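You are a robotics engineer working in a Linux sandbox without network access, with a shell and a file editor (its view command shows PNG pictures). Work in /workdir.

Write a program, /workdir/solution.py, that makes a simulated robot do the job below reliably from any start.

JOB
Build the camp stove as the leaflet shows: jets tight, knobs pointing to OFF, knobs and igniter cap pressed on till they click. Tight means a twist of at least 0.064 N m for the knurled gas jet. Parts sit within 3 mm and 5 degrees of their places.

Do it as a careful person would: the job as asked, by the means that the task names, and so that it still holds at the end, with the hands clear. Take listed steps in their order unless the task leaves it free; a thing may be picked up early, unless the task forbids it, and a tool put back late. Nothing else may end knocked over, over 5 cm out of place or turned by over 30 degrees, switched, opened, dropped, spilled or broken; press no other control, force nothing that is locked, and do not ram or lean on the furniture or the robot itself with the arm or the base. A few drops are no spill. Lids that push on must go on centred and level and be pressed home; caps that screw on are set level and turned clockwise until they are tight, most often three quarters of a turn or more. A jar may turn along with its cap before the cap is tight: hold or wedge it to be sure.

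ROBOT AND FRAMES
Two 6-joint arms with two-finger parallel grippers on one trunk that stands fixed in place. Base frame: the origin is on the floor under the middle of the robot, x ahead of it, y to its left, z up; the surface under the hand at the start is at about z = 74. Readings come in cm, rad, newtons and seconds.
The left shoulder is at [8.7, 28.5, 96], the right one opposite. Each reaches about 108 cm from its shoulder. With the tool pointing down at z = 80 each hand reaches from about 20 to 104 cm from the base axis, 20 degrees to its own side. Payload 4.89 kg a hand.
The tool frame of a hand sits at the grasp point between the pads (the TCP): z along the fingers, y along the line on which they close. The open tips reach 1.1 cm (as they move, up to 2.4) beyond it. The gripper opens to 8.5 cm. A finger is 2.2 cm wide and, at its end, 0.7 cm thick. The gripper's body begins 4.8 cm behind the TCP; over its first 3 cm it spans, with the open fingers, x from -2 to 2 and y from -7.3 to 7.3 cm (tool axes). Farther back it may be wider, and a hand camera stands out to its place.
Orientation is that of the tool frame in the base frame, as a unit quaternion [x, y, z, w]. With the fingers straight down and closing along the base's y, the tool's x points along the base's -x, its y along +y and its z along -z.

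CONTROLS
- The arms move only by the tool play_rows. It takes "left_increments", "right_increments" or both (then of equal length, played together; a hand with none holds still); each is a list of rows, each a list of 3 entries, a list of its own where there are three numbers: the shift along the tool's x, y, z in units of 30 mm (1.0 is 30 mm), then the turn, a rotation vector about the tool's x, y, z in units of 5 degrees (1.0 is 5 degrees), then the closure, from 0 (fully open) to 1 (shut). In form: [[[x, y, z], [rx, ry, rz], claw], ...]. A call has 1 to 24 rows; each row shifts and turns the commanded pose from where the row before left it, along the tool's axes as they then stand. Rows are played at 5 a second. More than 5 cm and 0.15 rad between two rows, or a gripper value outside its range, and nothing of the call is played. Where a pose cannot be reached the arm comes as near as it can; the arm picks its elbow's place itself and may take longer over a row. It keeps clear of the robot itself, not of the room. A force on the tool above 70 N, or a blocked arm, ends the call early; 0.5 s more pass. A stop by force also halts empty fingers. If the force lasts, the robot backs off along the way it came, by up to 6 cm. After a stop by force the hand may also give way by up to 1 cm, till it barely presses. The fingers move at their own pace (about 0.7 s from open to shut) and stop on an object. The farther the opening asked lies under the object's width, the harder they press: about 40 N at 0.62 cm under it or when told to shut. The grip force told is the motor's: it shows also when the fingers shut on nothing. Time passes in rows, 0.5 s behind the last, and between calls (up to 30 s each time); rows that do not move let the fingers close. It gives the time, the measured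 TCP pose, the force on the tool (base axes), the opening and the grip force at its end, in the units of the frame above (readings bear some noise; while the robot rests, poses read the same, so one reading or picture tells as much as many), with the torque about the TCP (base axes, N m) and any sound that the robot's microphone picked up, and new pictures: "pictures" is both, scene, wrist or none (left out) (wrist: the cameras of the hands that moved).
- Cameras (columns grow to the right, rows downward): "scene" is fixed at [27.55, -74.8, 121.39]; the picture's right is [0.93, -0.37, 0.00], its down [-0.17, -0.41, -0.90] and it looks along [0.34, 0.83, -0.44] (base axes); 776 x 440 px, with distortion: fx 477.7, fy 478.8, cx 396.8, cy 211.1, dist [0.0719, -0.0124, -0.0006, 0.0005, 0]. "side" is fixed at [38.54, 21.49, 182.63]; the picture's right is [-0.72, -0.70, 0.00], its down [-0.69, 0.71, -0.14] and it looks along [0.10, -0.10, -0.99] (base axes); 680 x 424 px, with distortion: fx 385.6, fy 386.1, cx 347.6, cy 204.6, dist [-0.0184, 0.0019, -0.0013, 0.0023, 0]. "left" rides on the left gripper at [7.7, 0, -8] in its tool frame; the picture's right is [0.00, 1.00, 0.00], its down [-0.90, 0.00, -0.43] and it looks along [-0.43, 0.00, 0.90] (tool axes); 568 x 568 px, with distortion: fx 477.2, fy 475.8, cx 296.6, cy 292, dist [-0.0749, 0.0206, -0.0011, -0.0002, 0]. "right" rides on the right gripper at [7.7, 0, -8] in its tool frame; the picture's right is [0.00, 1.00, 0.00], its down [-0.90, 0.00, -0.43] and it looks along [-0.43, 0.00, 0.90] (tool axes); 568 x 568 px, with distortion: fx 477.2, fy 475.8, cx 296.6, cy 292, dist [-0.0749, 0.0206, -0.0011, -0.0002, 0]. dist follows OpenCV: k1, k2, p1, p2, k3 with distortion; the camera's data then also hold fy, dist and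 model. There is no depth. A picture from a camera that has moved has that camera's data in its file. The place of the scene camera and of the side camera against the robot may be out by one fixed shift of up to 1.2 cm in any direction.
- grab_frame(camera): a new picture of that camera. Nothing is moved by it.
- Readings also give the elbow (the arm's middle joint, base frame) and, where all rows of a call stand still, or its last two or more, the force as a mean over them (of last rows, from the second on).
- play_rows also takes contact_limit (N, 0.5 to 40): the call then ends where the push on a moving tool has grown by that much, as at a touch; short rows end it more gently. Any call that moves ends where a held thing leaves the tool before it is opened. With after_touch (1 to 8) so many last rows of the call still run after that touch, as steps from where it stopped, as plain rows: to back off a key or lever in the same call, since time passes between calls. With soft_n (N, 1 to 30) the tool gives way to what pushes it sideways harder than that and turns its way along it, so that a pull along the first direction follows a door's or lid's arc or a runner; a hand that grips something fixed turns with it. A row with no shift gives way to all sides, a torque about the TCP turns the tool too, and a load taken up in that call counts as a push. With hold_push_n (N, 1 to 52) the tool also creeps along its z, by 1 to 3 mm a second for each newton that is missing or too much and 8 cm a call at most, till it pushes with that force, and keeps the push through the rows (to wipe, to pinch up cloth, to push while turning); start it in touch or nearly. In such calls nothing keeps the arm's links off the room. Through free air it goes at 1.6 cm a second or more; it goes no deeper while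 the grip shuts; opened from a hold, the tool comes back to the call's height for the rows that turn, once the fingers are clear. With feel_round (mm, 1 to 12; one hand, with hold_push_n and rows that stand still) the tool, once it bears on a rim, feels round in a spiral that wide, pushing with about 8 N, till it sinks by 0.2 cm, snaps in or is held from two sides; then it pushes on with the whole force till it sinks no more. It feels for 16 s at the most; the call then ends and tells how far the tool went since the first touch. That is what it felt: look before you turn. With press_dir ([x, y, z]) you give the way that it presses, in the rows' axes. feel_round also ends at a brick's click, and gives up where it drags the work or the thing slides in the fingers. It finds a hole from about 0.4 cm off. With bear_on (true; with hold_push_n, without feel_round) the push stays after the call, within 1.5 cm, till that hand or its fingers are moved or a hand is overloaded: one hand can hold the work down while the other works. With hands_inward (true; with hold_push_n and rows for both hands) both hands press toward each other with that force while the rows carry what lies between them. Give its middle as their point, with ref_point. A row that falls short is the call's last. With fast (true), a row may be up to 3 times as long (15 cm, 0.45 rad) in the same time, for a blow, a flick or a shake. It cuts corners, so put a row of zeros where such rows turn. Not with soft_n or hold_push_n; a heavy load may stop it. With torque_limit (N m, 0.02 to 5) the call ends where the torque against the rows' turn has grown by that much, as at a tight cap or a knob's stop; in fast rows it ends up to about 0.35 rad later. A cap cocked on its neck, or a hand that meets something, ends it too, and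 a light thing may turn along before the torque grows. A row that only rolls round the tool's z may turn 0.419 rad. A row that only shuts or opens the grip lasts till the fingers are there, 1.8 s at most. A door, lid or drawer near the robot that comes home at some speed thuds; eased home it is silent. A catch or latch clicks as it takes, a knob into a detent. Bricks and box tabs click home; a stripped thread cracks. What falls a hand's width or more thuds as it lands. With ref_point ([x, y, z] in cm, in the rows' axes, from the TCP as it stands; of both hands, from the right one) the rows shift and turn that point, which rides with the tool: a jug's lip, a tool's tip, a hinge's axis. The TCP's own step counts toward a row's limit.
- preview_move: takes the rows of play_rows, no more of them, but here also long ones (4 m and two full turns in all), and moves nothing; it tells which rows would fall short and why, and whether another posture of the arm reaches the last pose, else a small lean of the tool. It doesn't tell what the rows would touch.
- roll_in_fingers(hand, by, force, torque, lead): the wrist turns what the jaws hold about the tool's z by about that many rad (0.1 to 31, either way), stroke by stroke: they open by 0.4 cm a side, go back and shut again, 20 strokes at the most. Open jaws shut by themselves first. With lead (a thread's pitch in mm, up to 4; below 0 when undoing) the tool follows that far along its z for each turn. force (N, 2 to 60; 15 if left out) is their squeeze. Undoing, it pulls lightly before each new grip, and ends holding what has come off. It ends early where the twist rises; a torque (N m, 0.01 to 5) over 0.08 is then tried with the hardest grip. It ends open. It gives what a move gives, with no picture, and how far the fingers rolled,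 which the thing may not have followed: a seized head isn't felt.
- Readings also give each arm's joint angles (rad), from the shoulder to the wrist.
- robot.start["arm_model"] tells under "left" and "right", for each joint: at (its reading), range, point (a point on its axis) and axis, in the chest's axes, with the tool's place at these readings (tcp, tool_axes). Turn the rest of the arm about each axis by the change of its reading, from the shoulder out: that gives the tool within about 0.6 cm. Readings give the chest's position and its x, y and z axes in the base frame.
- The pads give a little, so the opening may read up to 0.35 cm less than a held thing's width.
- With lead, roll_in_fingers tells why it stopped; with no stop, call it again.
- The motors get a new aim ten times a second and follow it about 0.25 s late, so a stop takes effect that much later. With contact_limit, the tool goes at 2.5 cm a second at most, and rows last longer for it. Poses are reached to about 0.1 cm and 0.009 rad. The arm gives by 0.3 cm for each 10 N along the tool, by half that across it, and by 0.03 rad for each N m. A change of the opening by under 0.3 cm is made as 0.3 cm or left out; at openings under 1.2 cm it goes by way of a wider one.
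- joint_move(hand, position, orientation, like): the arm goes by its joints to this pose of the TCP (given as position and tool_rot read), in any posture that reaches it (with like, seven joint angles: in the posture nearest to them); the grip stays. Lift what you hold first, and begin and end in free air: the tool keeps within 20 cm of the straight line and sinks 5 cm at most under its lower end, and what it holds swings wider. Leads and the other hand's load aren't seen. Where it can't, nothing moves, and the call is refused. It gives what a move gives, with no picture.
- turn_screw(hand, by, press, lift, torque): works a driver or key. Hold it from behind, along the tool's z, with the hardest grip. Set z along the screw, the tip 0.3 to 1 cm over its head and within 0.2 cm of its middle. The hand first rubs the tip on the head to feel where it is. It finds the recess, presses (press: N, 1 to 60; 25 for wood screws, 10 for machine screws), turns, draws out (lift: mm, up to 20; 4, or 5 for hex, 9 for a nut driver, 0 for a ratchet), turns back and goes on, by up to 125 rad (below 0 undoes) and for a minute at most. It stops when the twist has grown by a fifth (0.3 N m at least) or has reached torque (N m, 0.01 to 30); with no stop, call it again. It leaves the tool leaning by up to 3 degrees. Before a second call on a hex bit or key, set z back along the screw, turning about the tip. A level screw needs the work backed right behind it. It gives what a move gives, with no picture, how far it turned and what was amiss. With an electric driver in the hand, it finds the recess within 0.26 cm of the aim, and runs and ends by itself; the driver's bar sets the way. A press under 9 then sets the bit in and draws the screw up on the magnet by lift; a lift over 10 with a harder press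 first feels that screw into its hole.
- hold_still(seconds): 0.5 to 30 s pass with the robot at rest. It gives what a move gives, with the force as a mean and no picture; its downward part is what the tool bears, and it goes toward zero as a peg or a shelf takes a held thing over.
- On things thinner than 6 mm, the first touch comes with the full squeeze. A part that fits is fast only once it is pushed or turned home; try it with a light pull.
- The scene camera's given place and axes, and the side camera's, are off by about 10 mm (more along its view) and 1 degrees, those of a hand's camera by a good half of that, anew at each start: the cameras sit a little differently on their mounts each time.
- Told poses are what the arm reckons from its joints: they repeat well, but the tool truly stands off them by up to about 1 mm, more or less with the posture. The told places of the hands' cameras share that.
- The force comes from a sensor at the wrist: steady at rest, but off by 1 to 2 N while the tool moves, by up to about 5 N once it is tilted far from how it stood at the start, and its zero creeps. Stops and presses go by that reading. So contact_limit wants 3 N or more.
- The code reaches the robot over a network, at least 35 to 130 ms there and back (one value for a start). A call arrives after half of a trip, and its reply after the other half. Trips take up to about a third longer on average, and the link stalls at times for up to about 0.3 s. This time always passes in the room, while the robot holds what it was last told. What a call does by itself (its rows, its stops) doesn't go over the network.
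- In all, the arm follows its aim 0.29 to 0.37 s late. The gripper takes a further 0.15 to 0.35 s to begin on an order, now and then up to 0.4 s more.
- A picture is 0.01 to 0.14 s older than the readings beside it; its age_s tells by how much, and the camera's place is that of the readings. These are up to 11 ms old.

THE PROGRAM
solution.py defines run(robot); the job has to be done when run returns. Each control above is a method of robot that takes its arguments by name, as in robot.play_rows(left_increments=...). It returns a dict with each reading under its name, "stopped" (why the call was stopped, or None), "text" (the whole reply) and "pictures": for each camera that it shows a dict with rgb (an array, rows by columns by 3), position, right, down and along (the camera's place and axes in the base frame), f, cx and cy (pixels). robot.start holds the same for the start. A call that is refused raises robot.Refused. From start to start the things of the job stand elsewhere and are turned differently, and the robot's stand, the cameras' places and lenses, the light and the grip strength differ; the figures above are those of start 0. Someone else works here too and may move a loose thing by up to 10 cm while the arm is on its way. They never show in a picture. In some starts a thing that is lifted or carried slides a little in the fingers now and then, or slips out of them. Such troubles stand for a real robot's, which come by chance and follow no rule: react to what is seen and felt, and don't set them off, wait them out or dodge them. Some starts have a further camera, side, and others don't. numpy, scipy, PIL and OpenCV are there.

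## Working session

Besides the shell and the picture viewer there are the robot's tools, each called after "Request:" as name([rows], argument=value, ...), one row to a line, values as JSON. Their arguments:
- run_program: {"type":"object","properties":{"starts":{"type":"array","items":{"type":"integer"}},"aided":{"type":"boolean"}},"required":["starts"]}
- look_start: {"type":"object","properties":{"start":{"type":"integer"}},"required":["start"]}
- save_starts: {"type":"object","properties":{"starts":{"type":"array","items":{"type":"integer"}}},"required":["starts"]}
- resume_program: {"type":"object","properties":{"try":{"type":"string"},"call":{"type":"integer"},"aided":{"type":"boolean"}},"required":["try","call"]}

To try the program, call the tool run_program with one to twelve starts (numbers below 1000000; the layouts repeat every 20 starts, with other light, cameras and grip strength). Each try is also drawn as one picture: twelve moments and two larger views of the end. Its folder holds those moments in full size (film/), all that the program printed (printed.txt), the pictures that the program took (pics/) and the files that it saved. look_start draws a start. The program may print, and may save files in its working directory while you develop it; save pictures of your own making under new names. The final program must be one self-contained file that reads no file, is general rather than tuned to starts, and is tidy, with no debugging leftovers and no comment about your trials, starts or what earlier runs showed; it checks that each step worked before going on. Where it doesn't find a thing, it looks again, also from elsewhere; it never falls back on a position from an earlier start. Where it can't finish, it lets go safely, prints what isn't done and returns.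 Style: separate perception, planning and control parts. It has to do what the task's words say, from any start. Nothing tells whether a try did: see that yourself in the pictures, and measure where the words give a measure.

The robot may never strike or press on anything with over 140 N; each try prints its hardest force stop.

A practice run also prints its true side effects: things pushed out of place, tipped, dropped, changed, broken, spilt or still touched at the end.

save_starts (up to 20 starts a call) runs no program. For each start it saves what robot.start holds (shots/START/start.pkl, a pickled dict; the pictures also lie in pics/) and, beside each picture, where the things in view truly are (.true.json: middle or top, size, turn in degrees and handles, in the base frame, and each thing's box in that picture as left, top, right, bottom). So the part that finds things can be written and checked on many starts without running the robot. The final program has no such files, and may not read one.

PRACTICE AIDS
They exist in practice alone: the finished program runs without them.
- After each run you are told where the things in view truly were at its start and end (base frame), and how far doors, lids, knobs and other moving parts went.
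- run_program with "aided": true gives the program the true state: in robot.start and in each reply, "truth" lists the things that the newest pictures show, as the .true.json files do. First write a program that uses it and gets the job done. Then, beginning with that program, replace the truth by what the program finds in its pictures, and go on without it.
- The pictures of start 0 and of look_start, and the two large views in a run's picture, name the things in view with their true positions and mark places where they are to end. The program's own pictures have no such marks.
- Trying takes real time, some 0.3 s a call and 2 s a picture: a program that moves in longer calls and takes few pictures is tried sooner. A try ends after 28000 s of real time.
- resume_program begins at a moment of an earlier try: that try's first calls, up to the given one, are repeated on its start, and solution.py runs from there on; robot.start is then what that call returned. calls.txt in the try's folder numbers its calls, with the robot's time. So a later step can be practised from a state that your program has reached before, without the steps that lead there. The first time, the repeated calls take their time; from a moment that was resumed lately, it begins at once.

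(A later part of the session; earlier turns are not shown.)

Request:
run_program(starts=[0,1,2,3])

```text
start 0: the program ran to its end; ended at 1317 s after 1094 calls; force stops 0; side effects: none; picture: runs/011_start0/film.png
truly, at the start (base frame, cm): stove case middle [56.3, 3.1, 77.1], turned -89.0 degrees; wind shield middle [71.6, -22.7, 79.2], turned -10.0 degrees; wind shield middle [71.0, -26.3, 79.2], turned -10.0 degrees; wind shield middle [70.3, -29.8, 79.2], turned -10.0 degrees; wind shield middle [69.7, -33.4, 79.2], turned -10.0 degrees; long pot bar middle [68.3, 41.1, 77.7], turned -5.0 degrees; short pot bar middle [68.0, 37.5, 77.7], turned -5.0 degrees; burner cup middle [58.2, 52.2, 75.2], turned 85.0 degrees; flame ring middle [51.2, 41.4, 74.7], turned -26.0 degrees; burner cover middle [41.6, 41.8, 74.7], turned 158.0 degrees; long pot bar middle [67.7, 33.9, 77.7], turned -5.0 degrees; short pot bar middle [67.4, 30.3, 77.7], turned -5.0 degrees; burner cup middle [75.0, -8.8, 75.2], turned 162.0 degrees; flame ring middle [48.0, -25.5, 74.7], turned 8.0 degrees; burner cover middle [53.1, -35.6, 74.7], turned 3.0 degrees; knurled gas jet middle [73.9, 20.9, 74.7], turned -122.0 degrees
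truly, at the end (base frame, cm): stove case middle [56.3, 3.1, 77.1], turned -89.0 degrees; wind shield middle [71.6, -22.7, 79.2], turned -10.0 degrees; wind shield middle [71.0, -26.3, 79.2], turned -10.0 degrees; wind shield middle [70.3, -29.8, 79.2], turned -10.0 degrees; wind shield middle [69.7, -33.4, 79.2], turned -10.0 degrees; long pot bar middle [68.3, 41.1, 77.7], turned -5.0 degrees; short pot bar middle [68.0, 37.5, 77.7], turned -5.0 degrees; burner cup middle [57.6, -4.0, 80.0], turned 26.0 degrees; flame ring middle [57.2, 12.0, 81.3], turned -55.0 degrees; burner cover middle [46.5, 31.3, 74.7], turned -66.0 degrees; long pot bar middle [67.7, 33.9, 77.7], turned -5.0 degrees; short pot bar middle [67.4, 30.3, 77.7], turned -5.0 degrees; burner cup middle [57.2, 12.0, 80.0], turned 178.0 degrees; flame ring middle [57.6, -4.0, 81.3], turned 24.0 degrees; burner cover middle [57.2, 12.0, 82.2], turned 49.0 degrees; knurled gas jet middle [57.7, -3.9, 79.5], turned -150.0 degrees
SETBACK burner cover 1 the arm fell short of its aim
SETBACK long pot bar 2 the arm fell short of its aim
SETBACK long pot bar 1 the arm fell short of its aim
SETBACK short pot bar 2 the arm fell short of its aim
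SETBACK short pot bar 1 the arm fell short of its aim
SETBACK igniter cap 1 the arm fell short of its aim
SETBACK knob 2 the arm fell short of its aim
SETBACK knob 1 the arm fell short of its aim
SETBACK wind shield 4 the arm fell short of its aim
SETBACK wind shield 3 the arm fell short of its aim
SETBACK wind shield 2 the arm fell short of its aim
SETBACK wind shield 1 the arm fell short of its aim
Traceback (most recent call last):
  File "solution.py", line 1453, in run
    try: Builder(Spy(robot)).build()
         ~~~~~~~~~~~~~~~~~~~~~~~~~^^
  File "solution.py", line 1357, in build
    hand.travel(hand.rest)
    ~~~~~~~~~~~^^^^^^^^^^^
  File "solution.py", line 1059, in travel
    self.move(goal)
    ~~~~~~~~~^^^^^^
  File "solution.py", line 1047, in move
    raise Setback('the arm fell short of its aim')
<run_path>.Setback: the arm fell short of its aim

start 1: the program ran to its end; ended at 1261 s after 716 calls; force stops 0; side effects: none; picture: runs/011_start1/film.png
truly, at the start (base frame, cm): stove case middle [67.6, 0.2, 77.1], turned -88.0 degrees; wind shield middle [81.5, -28.1, 79.2], turned -11.0 degrees; wind shield middle [80.9, -31.7, 79.2], turned -11.0 degrees; wind shield middle [80.2, -35.2, 79.2], turned -11.0 degrees; wind shield middle [79.6, -38.7, 79.2], turned -11.0 degrees; long pot bar middle [76.9, 34.7, 77.7], turned 1.0 degrees; short pot bar middle [77.0, 31.1, 77.7], turned 1.0 degrees; burner cup middle [78.8, 44.0, 75.2], turned -5.0 degrees; flame ring middle [51.5, 5.5, 74.7], turned -40.0 degrees; burner cover middle [63.8, 41.6, 74.7], turned -64.0 degrees; long pot bar middle [77.0, 27.5, 77.7], turned 1.0 degrees; short pot bar middle [77.0, 23.9, 77.7], turned 1.0 degrees; burner cup middle [64.5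, -34.6, 75.2], turned 152.0 degrees; flame ring middle [61.9, -26.0, 74.7], turned 73.0 degrees; burner cover middle [54.2, -42.8, 74.7], turned -3.0 degrees; knurled gas jet middle [85.1, -0.5, 74.7], turned -50.0 degrees
truly, at the end (base frame, cm): stove case middle [67.6, 0.2, 77.1], turned -88.0 degrees; wind shield middle [67.6, 18.3, 83.5], turned 2.0 degrees; wind shield middle [69.0, -15.9, 83.5], turned 2.0 degrees; wind shield middle [76.4, 9.3, 83.5], turned 92.0 degrees; wind shield middle [77.0, -6.1, 84.2], turned 92.0 degrees; long pot bar middle [68.7, 9.2, 82.0], turned -88.0 degrees; short pot bar middle [68.7, 9.1, 82.5], turned 3.0 degrees; burner cup middle [69.1, -6.8, 80.0], turned -48.0 degrees; flame ring middle [69.1, -6.9, 81.3], turned -38.0 degrees; burner cover middle [69.2, -6.8, 82.2], turned -61.0 degrees; long pot bar middle [69.0, -6.8, 82.0], turned -88.0 degrees; short pot bar middle [69.1, -6.8, 82.0], turned 2.0 degrees; burner cup middle [68.4, 9.2, 80.0], turned -175.0 degrees; flame ring middle [68.4, 9.3, 81.3], turned 106.0 degrees; burner cover middle [68.3, 9.3, 82.2], turned 44.0 degrees; knurled gas jet middle [69.1, -6.8, 79.5], turned -49.0 degrees

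start 2: the program ran to its end; ended at 1089 s after 612 calls; force stops 0; side effects: none; picture: runs/011_start2/film.png
truly, at the start (base frame, cm): stove case middle [87.4, 8.5, 77.1], turned -88.0 degrees; wind shield middle [84.8, -14.5, 79.2], turned 2.0 degrees; wind shield middle [84.9, -18.1, 79.2], turned 2.0 degrees; wind shield middle [85.1, -21.7, 79.2], turned 2.0 degrees; wind shield middle [85.2, -25.3, 79.2], turned 2.0 degrees; long pot bar middle [92.5, 47.4, 77.7], turned 15.0 degrees; short pot bar middle [93.4, 43.9, 77.7], turned 15.0 degrees; burner cup middle [62.6, 20.7, 75.2], turned -161.0 degrees; flame ring middle [64.1, 32.3, 74.7], turned 57.0 degrees; burner cover middle [66.1, 49.7, 74.7], turned -156.0 degrees; long pot bar middle [94.3, 40.5, 77.7], turned 15.0 degrees; short pot bar middle [95.2, 37.0, 77.7], turned 15.0 degrees; burner cup middle [91.8, -35.9, 75.2], turned -70.0 degrees; flame ring middle [70.9, -19.8, 74.7], turned 144.0 degrees; burner cover middle [64.2, -32.1, 74.7], turned -50.0 degrees; knurled gas jet middle [72.3, 38.5, 74.7], turned 19.0 degrees
truly, at the end (base frame, cm): stove case middle [87.3, 8.5, 77.1], turned -88.0 degrees; wind shield middle [87.6, 26.4, 83.6], turned 2.0 degrees; wind shield middle [84.9, -17.8, 79.2], turned 2.0 degrees; wind shield middle [85.1, -21.4, 79.2], turned 2.0 degrees; wind shield middle [88.7, -8.0, 83.5], turned 2.0 degrees; long pot bar middle [88.3, 17.4, 82.0], turned -88.0 degrees; short pot bar middle [93.4, 43.9, 77.7], turned 15.0 degrees; burner cup middle [88.3, 17.5, 80.0], turned -144.0 degrees; flame ring middle [88.3, 17.5, 81.3], turned 44.0 degrees; burner cover middle [88.3, 17.4, 82.2], turned 176.0 degrees; long pot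 bar middle [88.8, 1.5, 82.0], turned -88.0 degrees; short pot bar middle [95.2, 37.0, 77.7], turned 15.0 degrees; burner cup middle [88.8, 1.5, 80.0], turned -39.0 degrees; flame ring middle [88.8, 1.5, 81.3], turned 146.0 degrees; burner cover middle [88.8, 1.5, 82.2], turned -19.0 degrees; knurled gas jet middle [88.2, 17.5, 79.5], turned -6.0 degrees
SETBACK short pot bar 2 the short pot bar is not where it was
SETBACK short pot bar 1 there is no clear way
SETBACK wind shield 4 the wind shield is not where it was
SETBACK wind shield 3 the wind shield is out of reach

start 3: the program ran to its end; ended at 1181 s after 675 calls; force stops 0; side effects: none; picture: runs/011_start3/film.png
truly, at the start (base frame, cm): stove case middle [61.3, -0.5, 77.1], turned -88.0 degrees; wind shield middle [68.1, -29.1, 79.2], turned 29.0 degrees; wind shield middle [69.8, -32.2, 79.2], turned 29.0 degrees; wind shield middle [71.5, -35.4, 79.2], turned 29.0 degrees; wind shield middle [73.2, -38.6, 79.2], turned 29.0 degrees; long pot bar middle [68.6, 39.3, 77.7], turned 8.0 degrees; short pot bar middle [69.1, 35.7, 77.7], turned 8.0 degrees; burner cup middle [79.6, -3.7, 75.2], turned -157.0 degrees; flame ring middle [48.4, 23.4, 74.7], turned 174.0 degrees; burner cover middle [47.6, 34.9, 74.7], turned 154.0 degrees; long pot bar middle [69.6, 32.1, 77.7], turned 8.0 degrees; short pot bar middle [70.1, 28.5, 77.7], turned 8.0 degrees; burner cup middle [45.7, -21.2, 75.2], turned 164.0 degrees; flame ring middle [46.9, -30.4, 74.7], turned 61.0 degrees; burner cover middle [53.7, -40.4, 74.7], turned -12.0 degrees; knurled gas jet middle [57.0, 32.1, 74.7], turned -98.0 degrees
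truly, at the end (base frame, cm): stove case middle [61.3, -0.5, 77.1], turned -88.0 degrees; wind shield middle [62.7, -16.8, 83.6], turned 2.0 degrees; wind shield middle [69.8, -32.2, 79.2], turned 28.0 degrees; wind shield middle [70.0, 8.0, 84.3], turned 92.0 degrees; wind shield middle [70.7, -7.2, 83.5], turned 92.0 degrees; long pot bar middle [62.6, 8.4, 82.0], turned -88.0 degrees; short pot bar middle [69.1, 35.7, 77.7], turned 8.0 degrees; burner cup middle [62.3, 8.5, 80.0], turned -139.0 degrees; flame ring middle [62.8, -7.6, 81.3], turned 146.0 degrees; burner cover middle [62.8, -7.6, 82.2], turned 111.0 degrees; long pot bar middle [62.8, -7.6, 82.0], turned -88.0 degrees; short pot bar middle [70.1, 28.5, 77.7], turned 8.0 degrees; burner cup middle [62.7, -7.6, 80.0], turned -179.0 degrees; flame ring middle [62.3, 8.4, 81.3], turned 93.0 degrees; burner cover middle [62.3, 8.4, 82.2], turned 35.0 degrees; knurled gas jet middle [62.8, -7.6, 79.5], turned -117.0 degrees
SETBACK gas jet 2 the gas jet is not on its seat
SETBACK long pot bar 2 the long pot bar is not on its seat
SETBACK short pot bar 2 the short pot bar is not where it was
SETBACK short pot bar 1 the short pot bar is not where it was
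SETBACK wind shield 2 something is under the fingers
```

```bash
cd /workdir; cut -c1-190 runs/011_start1/log.txt
```

```text
  19   27.3  find_stove [ 68.27   1.1   78.8    0.   -88.76] 0.40
  19   27.3  calibrate [ 0.01 -0.16  0.34  0.57  0.18 -0.31] [ 67.8    1.36  78.8    0.   -87.78]
  19   27.3  calibrate [-0.01  0.1  -0.23  0.36 -0.45  0.28] [ 67.74   0.55  78.8    0.   -87.66]
  19   27.3  find_leaflet [89.22  7.07 74.    0.   -3.02] 0.55
  19   27.3  find_rack [ 80.8 -33.9  74.    0.  168. ] 0.40
  19   27.3  find_rack [77.2 29.7 74.   0.   0. ] 0.34
  22   50.7  lower True left [-0.02  0.    1.48] h z81.18 f [-0.3 -0.1  0.4]
  22   50.7  rebase right [0.   0.   0.02]
  36   73.7  calibrate [ 0.58 -0.05 -0.31  0.38 -0.39  0.25] [ 67.53   1.18  78.8    0.   -87.64]
  40   87.5  lower True left [ 0.03 -0.04  1.48] h z81.18 f [-0.7  0.   0.7]
  40   87.5  rebase left [0.   0.   0.02]
  54  109.7  calibrate [-0.17 -0.33  0.33  0.62  0.12 -0.35] [ 67.59   1.16  78.8    0.   -87.74]
  54  109.7  rebase left [-0.06  0.02  0.  ]
  54  109.7  standing knob(49.3,-23.9)0.76 cover(63.8,41.6)0.75 cover(54.2,-42.6)0.69 knob(64.9,35.5)0.67 ring(51.4,5.6)0.65 ring(61.8,-25.9)0.64 cap(51.2,20.9)0.64 cup(64.5,-34.5)0.62 cup(7
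  54  109.7  ===== gas jet 2 real 136
  59  125.8  fit locate gas jet v [21] d [-0.02 -0.02  0.    0.    0.    0.  ] merit 0.65
  59  125.8  take right from [  85.25  -16.35   76.72    0.   -165.  ] to [  68.4     9.22   81.52    0.   -147.64] cost 0.0
  61  129.5   fit take gas jet v [22] d [0.01 0.   0.   0.   0.   0.  ] merit 0.38
  62  132.7   lower False left [-0.05 -0.   -0.05] h z76.67 f [ 0.  -0.6  0.3]
  65  135.6  inhand lift v 23 [ 0.08 -0.   -0.07  0.    0.08  0.  ] 0.20 w 1.39
  67  139.4   fit track_stove stove fittings v [24] d [-0.01  0.    0.    0.    0.    0.03] merit 0.63
  67  139.4  inhand over v 24 [-0.    0.    0.03 -0.   -0.27 -0.  ] 0.20 w 1.39
  69  142.9  lower True left [ 0.02 -0.05  0.81] h 0.41 f [ 0.3 -0.6  0.4]
  72  145.5  twist 0.030 3 0.41 w 1.39
  72  145.5  swing 152 -1
  74  152.9  swing 296 1
  78  163.6  twist 0.015 2 0.42 w 2.04
  79  164.9  swing 296 -1
  82  176.1  swing 296 1
  86  186.9  twist 0.020 2 0.44 w 2.07
  87  188.9  swing 296 -1
  90  201.3  swing 296 1
  94  212.1  twist 0.025 2 0.44 w 2.04
  95  213.3  swing 296 -1
  98  224.2  swing 296 1
 102  234.9  twist 0.010 2 0.41 w 2.07
 103  236.2  swing 296 -1
 106  251.0  swing 296 1
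 110  261.8  twist 0.030 2 0.39 w 2.07
 111  263.0  swing 296 -1
 112  266.3  STOP stopped in row 14 (right hand): the torque grew by the amount asked; the commanded pose is now the measured one
 112  266.3  swing 200 -1
 117  270.7  twist 0.120 4 0.35 w 1.39
 123  276.0  twist 0.075 4 0.34 w 1.36
 128  280.4  twist 0.053 4 0.34 w 1.36
 133  284.7  twist 0.062 4 0.34 w 1.39
 138  289.1  twist 0.045 4 0.33 w 1.39
 143  293.5  twist 0.073 4 0.34 w 1.39
 154  304.9  twist 0.080 4 0.32 w 1.39
 159  309.2  twist 0.068 4 0.33 w 1.36
 164  313.6  twist 0.048 4 0.34 w 1.36
 169  318.1  twist 0.057 4 0.35 w 1.39
 174  322.5  twist 0.028 4 0.35 w 1.39
 177  326.4  swing 176 1
 180  333.4  twist 0.035 2 0.33 w 2.07
 181  334.7  swing 296 -1
 182  335.6  STOP stopped in row 2 (right hand): the torque grew by the amount asked; the commanded pose is now the measured one
 182  335.6  swing 296 -1
 187  340.0  twist 0.095 4 0.31 w 1.39
 192  344.4  twist 0.050 4 0.30 w 1.39
 197  348.8  twist 0.073 4 0.31 w 1.39
 202  353.1  twist 0.090 4 0.31 w 1.36
 207  357.5  twist 0.168 4 0.31 w 1.36
 211  362.2  fit inspect gas jet v [25] d [-0.09  0.07  0.    0.    0.   -0.  ] merit 0.54
 211  362.2  ===== gas jet 1 real 455
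 213  366.1  fit locate gas jet v [26] d [-0.02  0.02  0.    0.    0.    0.  ] merit 0.64
 213  366.1  take right from [  85.     -0.36   76.72    0.   -165.  ] to [  69.06   -6.76   81.52    0.   -162.61] cost 0.4
 215  370.6   fit take gas jet v [27] d [-0.06 -0.01  0.    0.    0.    0.  ] merit 0.34
 216  374.0   lower False left [-0.03 -0.05  0.02] h z76.74 f [0.1 0.1 0.4]
 219  377.6  inhand lift v 28 [ 0.04  0.    0.04 -0.   -0.    0.  ] 0.18 w 1.36
 221  380.8   fit track_stove stove fittings v [29] d [-0.03  0.05  0.    0.    0.    0.07] merit 0.67
 221  380.8  inhand over v 29 [-0.    0.   -0.01 -0.   -0.53  0.  ] 0.24 w 1.36
 223  384.4  lower True left [ 0.03 -0.04  0.79] h 0.39 f [ 0.  -0.4  0.7]
 226  387.0  twist 0.027 3 0.39 w 1.39
 226  387.0  swing 144 -1
 228  394.0  swing 288 1
 232  404.5  twist 0.020 2 0.45 w 2.04
 233  405.8  swing 288 -1
 236  417.9  swing 288 1
 240  428.4  twist 0.010 2 0.40 w 2.07
 241  429.6  swing 288 -1
 244  440.9  swing 288 1
 248  451.4  twist 0.015 2 0.42 w 2.07
 249  452.7  swing 288 -1
 252  462.9  swing 288 1
 256  473.4  twist 0.020 2 0.41 w 2.07
 257  474.7  swing 288 -1
 260  489.6  swing 288 1
 262  498.3  ASTRAY [ 68.95  -6.74  81.6    0.25 -18.45] [ 68.95  -6.71  81.86   0.23 -18.53]
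 264  500.1  twist 0.020 2 0.42 w 2.07
 265  502.0  swing 288 -1
 266  506.3  STOP stopped in row 19 (right hand): the torque grew by the amount asked; the commanded pose is now the measured one
 266  506.3  swing 152 -1
 271  510.8  twist 0.025 4 0.40 w 1.36
 278  516.9  twist 0.028 4 0.39 w 1.36
 283  521.3  twist 0.088 4 0.39 w 1.36
 288  525.7  twist 0.092 4 0.39 w 1.39
 293  530.0  twist 0.060 4 0.39 w 1.39
 298  534.4  twist 0.028 4 0.38 w 1.39
 303  538.8  twist -0.030 4 0.38 w 1.39
 308  543.2  twist -0.020 4 0.34 w 1.36
 313  547.6  twist -0.022 4 0.35 w 1.36
 318  552.0  twist 0.028 4 0.34 w 1.39
 323  556.4  twist 0.043 4 0.34 w 1.39
 328  560.8  twist 0.085 4 0.32 w 1.39
 333  565.1  twist 0.122 4 0.32 w 1.36
 337  569.8  fit inspect gas jet v [30] d [-0.03  0.01  0.    0.    0.   -0.  ] merit 0.52
 337  569.8  ===== burner cup 2 real 734
 340  576.4  fit locate burner cup v [31] d [-0.06 -0.04  0.    0.    0.    0.  ] merit 0.65
 340  576.4  take right from [ 64.44 -34.51  77.38   0.   180.  ] to [  68.34    9.26   82.18    0.   -147.54] cost 0.0
 342  579.8   fit take burner cup v [32] d [-0.02  0.05  0.    0.    0.    0.  ] merit 0.52
 343  583.2   lower False left [ 0.02  0.02 -0.08] h z77.30 f [-0.7  0.   0.2]
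 346  586.9  inhand lift v 33 [-0.22  0.    0.21 -0.   -3.17 -0.  ] 0.44 w 4.39
 348  591.3   fit track_stove stove fittings v [34] d [-0.02  0.02  0.    0.    0.   -0.03] merit 0.70
 348  591.3  inhand over v 34 [-0.07 -0.    0.   -0.   -1.73  0.  ] 0.48 w 4.39
 350  596.9  lower True left [0.04 0.04 0.41] h 0.01 f [ 0.2 -0.2  1.1]
 354  601.1  fit inspect burner cup v [35] d [0.02 0.01 0.   0.   0.   0.  ] merit 0.45
 354  601.1  ===== burner cup 1 real 775
 358  611.1  fit locate burner cup v [36] d [-0.06  0.06  0.    0.    0.    0.  ] merit 0.61
 358  611.1  take left from [  78.7    44.1    77.38    0.   -165.  ] to [ 68.99  -6.72  82.18   0.   152.43] cost 0.0
 360  613.3   fit take burner cup v [37] d [-0.02  0.02  0.    0.    0.    0.  ] merit 0.49
 361  616.5   lower False left [-0.03  0.03 -0.09] h z77.29 f [-0.4  0.1 -0.2]
 364  619.5  inhand lift v 38 [ 0.04  0.   -0.09 -0.   -0.53 -0.  ] 0.31 w 4.32
 366  624.4   fit track_stove stove fittings v [39] d [ 0.02  0.    0.    0.    0.   -0.06] merit 0.63
 366  624.4  inhand over v 39 [ 0.05  0.   -0.08 -0.   -0.69 -0.  ] 0.45 w 4.32
 368  629.7  lower True left [-0.04  0.01  0.39] h -0.01 f [-0.5 -0.8  0.1]
 372  633.9  fit inspect burner cup v [40] d [-0.05  0.1   0.    0.    0.    0.  ] merit 0.46
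 372  633.9  ===== flame ring 2 real 818
 376  644.5  fit locate flame ring v [41] d [-0.02 -0.02  0.    0.    0.    0.  ] merit 0.60
 376  644.5  take right from [ 61.78 -25.9   76.55   0.   180.  ] to [  68.34    9.26   83.15    0.   -147.63] cost 0.0
 378  646.5   fit take flame ring v [42] d [-0.02  0.02  0.    0.    0.    0.  ] merit 0.52
 379  649.7   lower False left [-0.06 -0.04 -0.06] h z76.49 f [-0.1  0.  -0.3]
 382  653.7  inhand lift v 43 [-0.06  0.    0.08 -0.   -1.03  0.  ] 0.44 w 5.03
 384  657.7   fit track_stove stove fittings v [44] d [-0.03  0.01  0.    0.    0.    0.04] merit 0.69
 384  657.7  inhand over v 44 [-0.23  0.    0.22 -0.   -3.14  0.  ] 0.44 w 5.03
 386  662.1  lower True left [ 0.01 -0.03  0.41] h 1.81 f [-0.5 -0.2  1.2]
 390  666.4  fit inspect flame ring v [45] d [ 0.02  0.14  0.    0.    0.   -0.  ] merit 0.55
 390  666.4  ===== flame ring 1 real 862
 394  676.1  fit locate flame ring v [46] d [-0.03  0.01  0.    0.    0.    0.  ] merit 0.64
 394  676.1  take left from [ 51.4    5.62  76.55   0.   150.  ] to [ 68.99  -6.73  83.15   0.   152.42] cost 0.0
 396  679.1   fit take flame ring v [47] d [0.04 0.01 0.   0.   0.   0.  ] merit 0.55
 397  682.4   lower False left [ 0.09 -0.05  0.08] h z76.63 f [-0.7 -0.2 -0.1]
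 400  686.0  inhand lift v 48 [-0.08  0.    0.01  0.   -1.05 -0.  ] 0.45 w 5.13
 402  689.4   fit track_stove stove fittings v [49] d [-0.02  0.03  0.    0.    0.   -0.08] merit 0.64
 402  689.4  inhand over v 49 [-0.24  0.    0.22  0.   -1.75  0.  ] 0.38 w 5.13
 404  694.2  lower True left [ 0.07 -0.02  0.4 ] h 1.80 f [ 0.  -0.6  0.5]
 408  698.9  fit inspect flame ring v [50] d [ 0.06 -0.03  0.    0.    0.    0.  ] merit 0.56
 408  698.9  ===== burner cover 2 real 900
 412  708.6  fit locate burner cover v [51] d [-0.   -0.07  0.    0.    0.    0.  ] merit 0.79
 412  708.6  take right from [ 54.19 -42.69  76.9    0.   165.  ] to [  68.34    9.29   84.4     0.   -147.66] cost 0.0
 414  710.7   fit take burner cover v [52] d [-0.05  0.05  0.    0.    0.    0.  ] merit 0.52
 415  714.1   lower False left [-0.05 -0.05 -0.02] h z76.88 f [-0.7 -0.2  0.6]
 418  717.7  inhand lift v 53 [-0.06 -0.    0.19  0.   -2.37  0.  ] 0.64 w 4.52
 420  721.6   fit track_stove stove fittings v [54] d [-0.03  0.    0.    0.    0.    0.09] merit 0.69
 420  721.6  inhand over v 54 [-0.26  0.    0.42  0.   -4.32  0.  ] 0.48 w 4.52
 422  726.6  lower True left [-0.03 -0.05  0.42] h 2.72 f [0.  0.3 0.4]
 426  731.3  fit inspect burner cover v [55] d [-0.05  0.12  0.    0.    0.   -0.  ] merit 0.54
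 426  731.3  ===== burner cover 1 real 937
 430  740.6  fit locate burner cover v [56] d [-0.08  0.03  0.    0.    0.    0.  ] merit 0.81
 430  740.6  take left from [ 63.68  41.67  76.9    0.   150.  ] to [ 68.99  -6.71  84.4    0.   152.43] cost 0.1
 432  744.4   fit take burner cover v [57] d [-0.02  0.06  0.    0.    0.    0.  ] merit 0.53
 433  747.6   lower False left [ 0.02 -0.05 -0.05] h z76.85 f [-0.8 -0.3  0.7]
 436  750.6  inhand lift v 58 [ 0.02  0.   -0.04  0.    0.53 -0.  ] 0.35 w 4.52
 438  755.2   fit track_stove stove fittings v [59] d [ 0.   -0.01  0.    0.    0.   -0.06] merit 0.64
 438  755.2  inhand over v 59 [ 0.11 -0.   -0.15 -0.    0.92  0.  ] 0.51 w 4.52
 440  759.7  lower True left [0.02 0.07 0.43] h 2.73 f [-1.4 -1.   0. ]
 444  764.6  fit inspect burner cover v [60] d [0.08 0.08 0.   0.   0.   0.  ] merit 0.47
 444  764.6  ===== long pot bar 2 real 972
 449  772.0  fit locate long pot bar v [61, 62] d [-0.19 -0.08  0.    0.39  0.    0.33] merit 0.40
 449  772.0  take left from [  76.93   34.83   81.72    0.   -179.13] to [68.33  9.27 86.02  0.   92.37] cost 2.4
 451  774.1   fit take long pot bar v [63] d [-0.1  -0.02  0.    0.56 -0.   -0.  ] merit 0.75
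 452  776.7   lower False left [0.03 0.03 0.04] h z81.75 f [-0.5 -0.1 -0.4]
 455  779.5  inhand lift v 64 [-0.04 -0.   -0.79 -0.   10.3  -0.  ] 0.28 w 0.41
 457  784.7   fit track_stove stove fittings v [65] d [ 0.   -0.02  0.    0.    0.   -0.16] merit 0.60
 457  784.7  inhand over v 65 [ 0.15  0.   -0.13  0.    4.87 -0.  ] 0.23 w 0.41
 459  788.6  lower True left [0.06 0.01 1.1 ] h 0.70 f [-0.6 -2.5 -2. ]
 460  806.7   TEXT ['the left tool went since the first touch: [0.27, -0.12, -0.04]']
 460  806.7  feel h -0.05 at [-7.91  1.33 -0.05]
 466  814.4  ASTRAY [68.57  9.04 89.5   1.37 92.75] [68.76  9.19 89.2   1.08 93.32]
 468  815.5  fit inspect long pot bar v [66] d [ 0.   -0.    0.   -2.26 -0.   -0.  ] merit 0.32
 474  822.4  fit inspect long pot bar v [67] d [-0.   -0.    0.   -2.17 -0.   -0.  ] merit 0.34
 480  829.1  fit inspect long pot bar v [68] d [ 0.01  0.    0.   -2.16 -0.   -0.  ] merit 0.34
 480  829.1  ===== long pot bar 1 real 1101
 484  835.8  fit locate long pot bar v [69, 70] d [-0.2   0.03  0.    3.62 -0.    0.19] merit 0.39
 484  835.8  take left from [  76.88   27.98   81.72    0.   -179.23] to [68.92 -6.72 86.02  0.   92.21] cost 2.4
 486  837.9   fit take long pot bar v [71] d [ 0.01 -0.16  0.    2.06 -0.   -0.  ] merit 0.70
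 487  840.7   lower False left [ 0.07  0.07 -0.  ] h z81.71 f [-1.  -0.3 -1.3]
 490  843.6  inhand lift v 72 [ 0.14 -0.   -0.49 -0.    6.48  0.  ] 0.29 w 0.41
 492  849.3   fit track_stove stove fittings v [73] d [-0.02  0.04  0.    0.    0.    0.11] merit 0.59
 492  849.3  inhand over v 73 [ 0.11 -0.   -0.02 -0.    5.59 -0.  ] 0.24 w 0.41
 494  854.0  lower True left [-0.03 -0.01  0.37] h -0.03 f [ 0.1 -0.8  0. ]
 501  861.7  fit inspect long pot bar v [74] d [-0.08 -0.    0.    0.09  0.   -0.  ] merit 0.37
 501  861.7  ===== short pot bar 2 real 1154
 505  868.7  fit locate short pot bar v [75, 76] d [-0.21 -0.02  0.    1.09  0.    0.13] merit 0.32
 505  868.7  take left from [  80.46   31.41   81.72    0.   -179.44] to [  71.91    9.43   86.02    0.   -177.68] cost 1.7
 507  870.8   fit take short pot bar v [77] d [ 0.02 -0.02  0.    0.65 -0.   -0.  ] merit 0.60
 508  873.6   lower False left [0.03 0.12 0.03] h z81.74 f [-0.8 -0.6  0.1]
 511  876.3  inhand lift v 78 [-0.08 -0.   -0.51 -0.    4.45 -0.  ] 0.37 w 0.41
 513  880.8   fit track_stove stove fittings v [79] d [-0.03 -0.    0.    0.    0.   -0.04] merit 0.60
 513  880.8  inhand over v 79 [-0.04 -0.   -0.32 -0.    3.07 -0.  ] 0.52 w 0.41
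 515  885.6  lower True left [0.07 0.03 1.17] h 0.76 f [-0.6 -0.4 -0.2]
 516  897.0   STOP stopped in row 2 (left hand): it sank and bears again, or is held from two sides; the commanded pose is now the measured one
 516  897.0   TEXT ['the left tool went since the first touch: [0.55, -0.07, -0.46]']
 516  897.0  feel h 0.40 at [-7.99  1.57  0.4 ]
 517  910.1   STOP stopped in row 2 (left hand): it sank and bears again, or is held from two sides; the commanded pose is now the measured one
 517  910.1   TEXT ['the left tool went since the first touch: [-0.11, 0.09, -0.24]']
 517  910.1  feel h 0.03 at [-7.88  1.69  0.03]
 524  917.6  fit inspect short pot bar v [80] d [ 0.14 -0.01  0.    0.41  0.   -0.  ] merit 0.37
 524  917.6  ===== short pot bar 1 real 1293
 528  923.0  fit locate short pot bar v [81, 82] d [-0.26  0.03 -0.    0.08  0.    0.31] merit 0.30
 528  923.0  take left from [  80.53   24.31   81.72    0.   -179.44] to [  72.52   -6.57   86.02    0.   -177.71] cost 1.7
 530  925.1   fit take short pot bar v [83] d [ 0.01 -0.    0.   -0.15 -0.    0.  ] merit 0.62
 531  927.9   lower False left [ 0.01 -0.03 -0.01] h z81.70 f [-1.  -0.1 -0.8]
 534  930.9  inhand lift v 84 [-0.06  0.   -0.73  0.    5.63 -0.  ] 0.41 w 0.41
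 536  935.8   fit track_stove stove fittings v [85] d [0.05 0.04 0.   0.   0.   0.06] merit 0.58
 536  935.8  inhand over v 85 [-0.21  0.   -0.68 -0.    6.24 -0.  ] 0.35 w 0.41
 538  941.6  lower True left [0.05 0.05 0.39] h -0.01 f [-0.8  0.3 -0.2]
 545  949.1  fit inspect short pot bar v [86] d [-0.01  0.    0.    0.    0.   -0.  ] merit 0.67
 545  949.1  ===== igniter cap 1 real 1337
 549  960.2  fit locate igniter cap v [87] d [-0.08  0.07  0.    0.    0.    0.  ] merit 0.68
 549  960.2  take right from [  51.09   20.97   76.81    0.   -135.  ] to [  60.05    0.97   81.61    0.   -147.65] cost 0.0
 551  962.5   fit take igniter cap v [88] d [-0.01 -0.04  0.    0.    0.    0.  ] merit 0.53
 552  965.9   lower False left [-0.02  0.    0.03] h z76.84 f [-0.2  0.5  0.1]
 555  969.0  inhand lift v 89 [ 0.09  0.   -0.11 -0.   -0.58 -0.  ] 0.39 w 1.8
 557  971.4   fit track_stove stove fittings v [90] d [-0.01 -0.07  0.    0.    0.    0.06] merit 0.54
 557  971.4  inhand over v 90 [ 0.1   0.   -0.07  0.   -0.64 -0.  ] 0.41 w 1.8
 559  976.2  lower True left [0.01 0.   0.54] h 0.14 f [-0.2  0.2  0.9]
 563  983.0   lower True left [-0.03  0.03  0.88] h z82.95 f [-0.4  0.1  0.7]
 567  987.3   TEXT ['heard: snap']
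 567  987.3  pressed [-6.8 -4.1 23.8] snap
 570  990.5  fit inspect igniter cap v [91] d [ 0.06  0.03  0.    0.    0.   -0.  ] merit 0.65
 570  990.5  ===== knob 2 real 1393
 574 1001.8  fit locate knob v [92] d [0.03 0.04 0.   0.   0.   0.  ] merit 0.59
 574 1001.8  read_arrow [ 49.31 -23.81  74.     0.   174.79] 0.75
 574 1001.8  take left from [  49.31  -23.81   76.83    0.   -125.21] to [ 59.73   8.9   81.63   0.   152.41] cost 0.3
 576 1007.5   fit take knob v [93] d [ 0.07 -0.01  0.    0.    0.   -0.  ] merit 0.59
 577 1010.7   lower False left [-0.07 -0.07 -0.1 ] h z76.72 f [-0.4  0.1  0. ]
 580 1014.3  inhand lift v 94 [ 0.26  0.   -0.24  0.    3.2  -0.  ] 0.57 w 3.16
 582 1017.9   fit track_stove stove fittings v [95] d [ 0.01 -0.03  0.    0.    0.   -0.06] merit 0.36
 582 1017.9  inhand over v 95 [ 0.16 -0.   -0.08  0.   -1.93  0.  ] 0.27 w 3.16
 584 1022.6  lower True left [0.08 0.03 0.54] h 0.14 f [ 0.  -0.4  0.7]
 588 1029.0   lower True left [0.05 0.01 0.87] h z83.12 f [-1.  -0.1  1.2]
 593 1034.4   TEXT ['heard: snap']
 593 1034.4  pressed [-7.6  2.5 31.8] snap
 596 1037.8  fit inspect knob v [96] d [ 0.03  0.03  0.    0.    0.   -0.  ] merit 0.36
 596 1037.8  ===== knob 1 real 1462
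 598 1041.7  fit locate knob v [97] d [-0.07  0.05  0.    0.    0.    0.  ] merit 0.63
 598 1041.7  read_arrow [ 64.83  35.53  74.     0.   -88.6 ] 0.79
 598 1041.7  take left from [  64.83   35.53   76.83    0.   -148.6 ] to [60.42 -7.08 81.63  0.   32.35] cost 0.4
 600 1046.0   fit take knob v [98] d [ 0.01  0.03  0.    0.    0.   -0.  ] merit 0.48
 601 1049.2   lower False left [0.04 0.09 0.01] h z76.83 f [-1.2  0.  -0.1]
 604 1052.1  inhand lift v 99 [ 0.06 -0.   -0.05 -0.   -1.65  0.  ] 0.46 w 3.16
 607 1060.9   fit track_stove stove fittings v [100] d [ 0.   -0.    0.    0.    0.    0.13] merit 0.59
 607 1060.9  inhand over v 100 [ 0.15  0.   -0.11 -0.   -0.53  0.  ] 0.79 w 3.16
 609 1064.7  lower True left [ 0.01 -0.07  1.3 ] h 0.90 f [-1.   0.   0.4]
 610 1071.2   STOP stopped in row 2 (left hand): it sank and bears again, or is held from two sides; the commanded pose is now the measured one
 610 1071.2   TEXT ['the left tool went since the first touch: [-0.09, -0.07, 0.02]']
 610 1071.2  feel h 0.12 at [ 8.06 -7.51  0.12]
 614 1078.1   lower True left [0.   0.01 0.81] h z83.12 f [-1.6 -0.3 -0.4]
 620 1084.5   TEXT ['heard: snap']
 620 1084.5  pressed [-8.   6.9 34.3] snap
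 623 1087.9  fit inspect knob v [101] d [-0.02  0.03  0.    0.    0.    0.  ] merit 0.59
 623 1087.9  ===== wind shield 4 real 1554
 629 1101.8  fit locate wind shield v [102, 103] d [ 0.31 -0.4   0.    3.    0.    0.46] merit 0.62
 629 1101.8  take right from [ 79.53 -38.88  84.01   0.   169.64] to [ 76.9   -6.16  88.31   0.   -87.52] cost 1.7
 631 1103.8   fit take wind shield v [104] d [ 0.01 -0.1   0.    2.31 -0.   -0.  ] merit 0.57
 632 1106.6   lower False left [-0.08  0.05  0.03] h z84.04 f [-0.4  0.2  0.4]
 635 1109.4  inhand lift v 105 [-0.01  0.    0.52  0.    0.26  0.  ] 0.45 w 0.27
 638 1116.1   fit track_stove stove fittings v [106] d [-0.01  0.06  0.    0.    0.   -0.06] merit 0.75
 638 1116.1  inhand over v 106 [-0.06  0.    0.69  0.   -7.32 -0.  ] 0.27 w 0.27
 640 1119.7  lower True left [-0.11 -0.05  1.79] h 1.39 f [-0.4  0.1  0.2]
 641 1127.9   STOP stopped in row 2 (right hand): it sank and bears again, or is held from two sides; the commanded pose is now the measured one
 641 1127.9   TEXT ['the right tool went since the first touch: [0.17, -0.12, -0.72]']
 641 1127.9  feel h 0.70 at [6.9  9.12 0.7 ]
 642 1145.2   TEXT ['the right tool went since the first touch: [0.07, -0.32, -0.07]']
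 642 1145.2  feel h 0.62 at [7.25 9.24 0.62]
 648 1153.7  ASTRAY [ 77.07  -6.51  92.41   5.62 -88.08] [ 77.07  -6.63  92.07   5.62 -87.59]
 650 1154.8  fit inspect wind shield v [107] d [ 0.01  0.01  0.    1.31  0.   -0.  ] merit 0.53
 650 1154.8  ===== wind shield 3 real 1703
 654 1163.0  fit locate wind shield v [108, 109] d [ 0.18 -0.4   0.    2.87  0.    0.32] merit 0.64
 654 1163.0  take right from [ 80.2  -35.32  84.01   0.   169.66] to [ 76.18   9.4   88.31   0.   -87.58] cost 2.1
 656 1165.0   fit take wind shield v [110] d [ 0.04 -0.15  0.    1.98  0.    0.  ] merit 0.57
 657 1167.8   lower False left [-0.02 -0.   -0.05] h z83.96 f [-0.5 -0.3  0.4]
 660 1170.6  inhand lift v 111 [ 0.03  0.    0.49  0.    0.22 -0.  ] 0.46 w 0.27
 663 1177.3   fit track_stove stove fittings v [112] d [-0.   -0.02  0.    0.    0.    0.07] merit 0.73
 663 1177.3  inhand over v 112 [-0.06  0.    0.52 -0.   -5.9   0.  ] 0.26 w 0.27
 665 1180.9  lower True left [ 0.01 -0.06  1.82] h 1.42 f [-0.4 -0.3  0.5]
 666 1185.4   STOP stopped in row 2 (right hand): it sank and bears again, or is held from two sides; the commanded pose is now the measured one
 666 1185.4   TEXT ['the right tool went since the first touch: [0.02, -0.08, -1.4]']
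 666 1185.4  feel h 0.04 at [-7.69  9.2   0.04]
 673 1193.1  fit inspect wind shield v [113] d [-0.07 -0.03  0.   -0.02 -0.   -0.  ] merit 0.62
 673 1193.1  ===== wind shield 2 real 1766
 677 1201.1  fit locate wind shield v [114, 115] d [ 0.36 -0.6   0.    3.14 -0.    0.01] merit 0.62
 677 1201.1  take right from [ 81.53 -28.3   84.01   0.   169.59] to [  67.51   18.33   88.31    0.   -177.51] cost 0.1
 679 1204.2   fit take wind shield v [116] d [ 0.03 -0.24  0.    1.73  0.    0.  ] merit 0.61
 680 1206.8   lower False left [-0.01 -0.02 -0.05] h z83.96 f [-0.7  0.  -0.1]
 683 1209.5  inhand lift v 117 [ 0.08  0.    0.51 -0.   -0.83 -0.  ] 0.38 w 0.27
 685 1215.0   fit track_stove stove fittings v [118] d [ 0.05  0.03  0.    0.    0.   -0.07] merit 0.67
 685 1215.0  inhand over v 118 [-0.01 -0.    0.74 -0.    0.27  0.  ] 0.39 w 0.27
 687 1220.5  lower True left [-0.    0.04  0.4 ] h 0.00 f [-1.  -0.2  0.8]
 694 1228.2  fit inspect wind shield v [119] d [-0.02  0.    0.   -0.22  0.   -0.  ] merit 0.62
 694 1228.2  ===== wind shield 1 real 1816
 698 1234.7  fit locate wind shield v [120, 121] d [ 0.2  -0.48  0.    2.58  0.    0.28] merit 0.68
 698 1234.7  take right from [ 80.86 -31.73  84.01   0.   169.72] to [  69.    -15.8    88.31    0.   -177.58] cost 0.0
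 700 1236.7   fit take wind shield v [122] d [ 0.02 -0.11  0.    1.9  -0.   -0.  ] merit 0.61
 701 1239.3   lower False left [-0.01 -0.09 -0.05] h z83.96 f [-0.7  0.2  0.2]
 704 1242.2  inhand lift v 123 [-0.02  0.    0.71  0.    0.45  0.  ] 0.44 w 0.27
 706 1244.6   fit track_stove stove fittings v [124] d [-0.03 -0.01  0.    0.    0.    0.06] merit 0.66
 706 1244.6  inhand over v 124 [ 0.02 -0.    0.57 -0.    0.13  0.  ] 0.37 w 0.27
 708 1250.0  lower True left [-0.01  0.01  0.41] h 0.01 f [-1.3 -0.5  2.5]
 715 1257.5  fit inspect wind shield v [125] d [ 0.04  0.01  0.   -0.31 -0.   -0.  ] merit 0.52
 716 1260.8  end real 1859 cpu 48
```

```bash
cd /workdir && f() { grep -v -E "swing|twist|track_stove|lower False|inhand lift" $1 | sed -e 's/  */ /g' -e 's/stopped in row [0-9]* //' -e 's/; the commanded.*//' -e 's/-\?0\. /0 /g'| cut -c1-150; }; f runs/011_start0/log.txt | sed -n '13,112p'
```

```text
 54 110.8 rebase left [ 0.07 -0.04 0 ]
 54 110.8 standing cover(41.6,41.8)0.76 knob(40.2,17.8)0.71 knob(39.3,11.0)0.71 cover(53.1,-35.7)0.67 cup(58.2,52.1)0.64 jet(40.0,-9.3)0.64 ring(51.1,
 54 110.8 ===== gas jet 2 real 136
 57 121.2 fit locate gas jet v [21] d [-0.04 -0.02 0 0 0 0 ] merit 0.59
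 57 121.2 take left from [ 39.93 -9.31 76.72 0 135. ] to [ 57.36 11.99 81.52 0 166.45] cost 0.0
 59 123.3 fit take gas jet v [22] d [ 0.07 -0.04 0 0 0 0 ] merit 0.30
 65 133.5 inhand over v 24 [ 0.06 0 -0.09 0 -0.06 0 ] 0.23 w 1.41
 67 137.0 lower True left [-0.02 -0.03 0.82] h 0.42 f [ 0 -0.4 0.2]
 110 253.9 STOP (left hand): the torque grew by the amount asked
 204 338.4 STOP (left hand): the torque grew by the amount asked
 286 410.5 STOP (left hand): the torque grew by the amount asked
 364 479.8 STOP (left hand): the torque grew by the amount asked
 450 556.1 STOP (left hand): the torque grew by the amount asked
 528 625.2 STOP (left hand): the torque grew by the amount asked
 622 705.0 fit inspect gas jet v [25] d [0 0.04 0 0 0 0 ] merit 0.48
 622 705.0 ===== gas jet 1 real 946
 624 709.5 fit locate gas jet v [26] d [ 0.05 -0.05 0 0 0 0 ] merit 0.66
 624 709.5 take left from [ 73.88 20.8 76.72 0 180 ] to [ 57.74 -4.03 81.52 0 151.38] cost 0.0
 626 711.6 fit take gas jet v [27] d [0.06 0.01 0 0 0 0 ] merit 0.27
 632 721.4 inhand over v 29 [ 0.02 0 -0.09 0 -0.08 0 ] 0.20 w 1.36
 634 725.0 lower True left [-0.06 -0.04 0.82] h 0.42 f [-0.3 0.3 0.5]
 677 852.2 STOP (left hand): the torque grew by the amount asked
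 756 925.5 STOP (left hand): the torque grew by the amount asked
 854 1011.8 STOP (left hand): the torque grew by the amount asked
 923 1070.9 fit inspect gas jet v [30] d [-0.04 0.02 0 0 0 0 ] merit 0.46
 923 1070.9 ===== burner cup 2 real 1433
 927 1081.7 fit locate burner cup v [31] d [ 0.06 -0.01 0 0 0 0 ] merit 0.61
 927 1081.7 take right from [ 75.08 -8.89 77.38 0 -165. ] to [ 57.35 11.96 82.18 0 -148.59] cost 0.0
 929 1084.1 fit take burner cup v [32] d [0 0.02 0 0 0 0 ] merit 0.50
 935 1094.5 inhand over v 34 [ 0.2 0 -0.17 0 -0.22 0 ] 0.39 w 4.4
 937 1099.7 lower True left [-0.04 -0.05 0.41] h 0.01 f [-0.8 -0.8 0.8]
 941 1104.3 fit inspect burner cup v [35] d [-0.11 -0.02 0 0 0 0 ] merit 0.44
 941 1104.3 ===== burner cup 1 real 1471
 945 1113.5 fit locate burner cup v [36] d [ 0.08 -0.04 0 0 0 0 ] merit 0.63
 945 1113.5 take left from [ 58.24 52.1 77.38 0 -150 ] to [ 57.72 -4.01 82.18 0 151.44] cost 0.0
 947 1115.6 fit take burner cup v [37] d [-0.03 0.03 0 0 0 0 ] merit 0.50
 953 1127.6 inhand over v 39 [-0.13 0 0.12 0 -2.17 0 ] 0.48 w 4.35
 955 1133.0 lower True left [ 0.01 -0.03 0.41] h 0.01 f [-0.3 0.2 0.8]
 959 1137.7 fit inspect burner cup v [40] d [-0.02 -0.07 0 0 0 0 ] merit 0.50
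 959 1137.7 ===== flame ring 2 real 1508
 962 1144.5 fit locate flame ring v [41] d [ 0.08 -0.03 0 0 0 0 ] merit 0.61
 962 1144.5 take left from [ 51.19 41.28 76.55 0 -165. ] to [ 57.31 11.96 83.15 0 166.4 ] cost 0.0
 964 1146.8 fit take flame ring v [42] d [ 0.03 -0.02 0 0 0 0 ] merit 0.52
 970 1156.6 inhand over v 44 [-0.12 0 0.08 0 -1.68 0 ] 0.47 w 5.09
 972 1160.9 lower True left [ 0.01 -0.05 0.42] h 1.82 f [0.3 0.4 0.6]
 976 1165.1 fit inspect flame ring v [45] d [ 0.05 -0.06 0 0 0 0 ] merit 0.56
 976 1165.1 ===== flame ring 1 real 1540
 978 1169.8 fit locate flame ring v [46] d [0 -0.08 0 0 0 0 ] merit 0.62
 978 1169.8 take left from [ 47.99 -25.65 76.55 0 135. ] to [ 57.71 -4.03 83.15 0 151.35] cost 0.0
 980 1172.6 fit take flame ring v [47] d [0.02 0.08 0 0 0 0 ] merit 0.51
 986 1183.2 inhand over v 49 [-0.12 0 0.1 0 -2.7 0 ] 0.41 w 5.15
 988 1187.6 lower True left [0.02 0 0.41] h 1.81 f [-0.2 0.6 1. ]
 992 1191.8 fit inspect flame ring v [50] d [-0.05 -0.05 0 0 0 0 ] merit 0.56
 992 1191.8 ===== burner cover 2 real 1570
 996 1201.4 fit locate burner cover v [51] d [ 0.05 -0.04 0 0 0 0 ] merit 0.77
 996 1201.4 take right from [ 53.14 -35.74 76.9 0 165. ] to [ 57.33 11.95 84.4 0 -148.62] cost 0.0
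 998 1203.5 fit take burner cover v [52] d [-0.07 0.03 0 0 0 0 ] merit 0.52
1004 1214.9 inhand over v 54 [ 0.18 0 -0.09 0 0.56 0 ] 0.46 w 4.56
1006 1219.2 lower True left [-0.04 -0.07 0.4 ] h 2.70 f [-0.2 0.2 0.8]
1010 1223.7 fit inspect burner cover v [55] d [-0.15 -0.05 0 0 0 0 ] merit 0.45
1010 1223.7 ===== burner cover 1 real 1606
1012 1227.2 fit locate burner cover v [56] d [ 0.04 -0.02 0 0 0 0 ] merit 0.77
1012 1227.2 take right from [ 41.68 41.74 76.9 0 -120 ] to [ 57.71 -3.99 84.4 0 -148.61] cost 0.8
1015 1234.0 fit take burner cover v [57] d [-0.03 -0.02 0 0 0 0 ] merit 0.53
1020 1242.3 ASTRAY [ 57.66 -4.02 89.38 0.2 -148.61] [ 39.72 37.09 84.91 0.11 -120 ]
1021 1243.2 ASTRAY [ 57.66 -4.02 89.38 0.2 -148.61] [ 39.89 36.71 85.02 0.11 -120 ]
1022 1244.0 ASTRAY [ 57.66 -4.02 89.38 0.2 -148.61] [ 39.87 36.72 85. 0.26 -120 ]
1022 1244.0 SETBACK the arm fell short of its aim
1023 1245.2 TEXT ['heard: thud']
1024 1246.1 ASTRAY [ 39.87 36.72 89. 0.26 -120 ] [ 39.87 36.72 85. 0.26 -120.51]
1025 1246.9 ASTRAY [ 39.87 36.72 89. 0.26 -120 ] [ 39.87 36.72 85. 0.26 -120.51]
1025 1246.9 SETBACK2 the arm fell short of its aim
1025 1246.9 ===== long pot bar 2 real 1628
1026 1248.3 ASTRAY [ 43. -42. 117. 0 -180.] [ 39.87 36.72 85. 0.26 -120.51]
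1027 1249.1 ASTRAY [ 43. -42. 117. 0 180.] [ 39.87 36.72 85. 0.26 -120.51]
1028 1250.0 ASTRAY [ 43. -42. 117. 0 180.] [ 39.87 36.72 85. 0.26 -120.51]
1028 1250.0 SETBACK the arm fell short of its aim
1030 1252.1 ASTRAY [ 39.87 36.72 89. 0.26 -120.51] [ 39.87 36.72 85. 0.26 -120.51]
1031 1252.9 ASTRAY [ 39.87 36.72 89. 0.26 -120.51] [ 39.87 36.72 85. 0.26 -120.51]
1031 1252.9 SETBACK2 the arm fell short of its aim
1031 1252.9 ===== long pot bar 1 real 1633
1032 1254.0 ASTRAY [ 43. -42. 117. 0 -180.] [ 39.87 36.72 85. 0.26 -120.51]
1033 1254.9 ASTRAY [ 43. -42. 117. 0 180.] [ 39.87 36.72 85. 0.26 -120.51]
1034 1255.7 ASTRAY [ 43. -42. 117. 0 180.] [ 39.87 36.72 85. 0.26 -120.51]
1034 1255.7 SETBACK the arm fell short of its aim
1036 1257.8 ASTRAY [ 39.87 36.72 89. 0.26 -120.51] [ 39.87 36.72 85. 0.26 -120.51]
1037 1258.6 ASTRAY [ 39.87 36.72 89. 0.26 -120.51] [ 39.87 36.72 85. 0.26 -120.51]
1037 1258.6 SETBACK2 the arm fell short of its aim
1037 1258.6 ===== short pot bar 2 real 1638
1038 1260.0 ASTRAY [ 43. -42. 117. 0 -180.] [ 39.87 36.72 85. 0.26 -120.51]
1039 1260.8 ASTRAY [ 43. -42. 117. 0 180.] [ 39.87 36.72 85. 0.26 -120.51]
1040 1261.7 ASTRAY [ 43. -42. 117. 0 180.] [ 39.87 36.72 85. 0.26 -120.51]
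1040 1261.7 SETBACK the arm fell short of its aim
1042 1263.9 ASTRAY [ 39.87 36.72 89. 0.26 -120.51] [ 39.87 36.72 85. 0.26 -120.51]
1043 1264.8 ASTRAY [ 39.87 36.72 89. 0.26 -120.51] [ 39.87 36.72 85. 0.26 -120.51]
1043 1264.8 SETBACK2 the arm fell short of its aim
1043 1264.8 ===== short pot bar 1 real 1643
1044 1265.9 ASTRAY [ 43. -42. 117. 0 -180.] [ 39.87 36.72 85. 0.26 -120.51]
1045 1266.7 ASTRAY [ 43. -42. 117. 0 180.] [ 39.87 36.72 85. 0.26 -120.51]
1046 1267.6 ASTRAY [ 43. -42. 117. 0 180.] [ 39.87 36.72 85. 0.26 -120.51]
```

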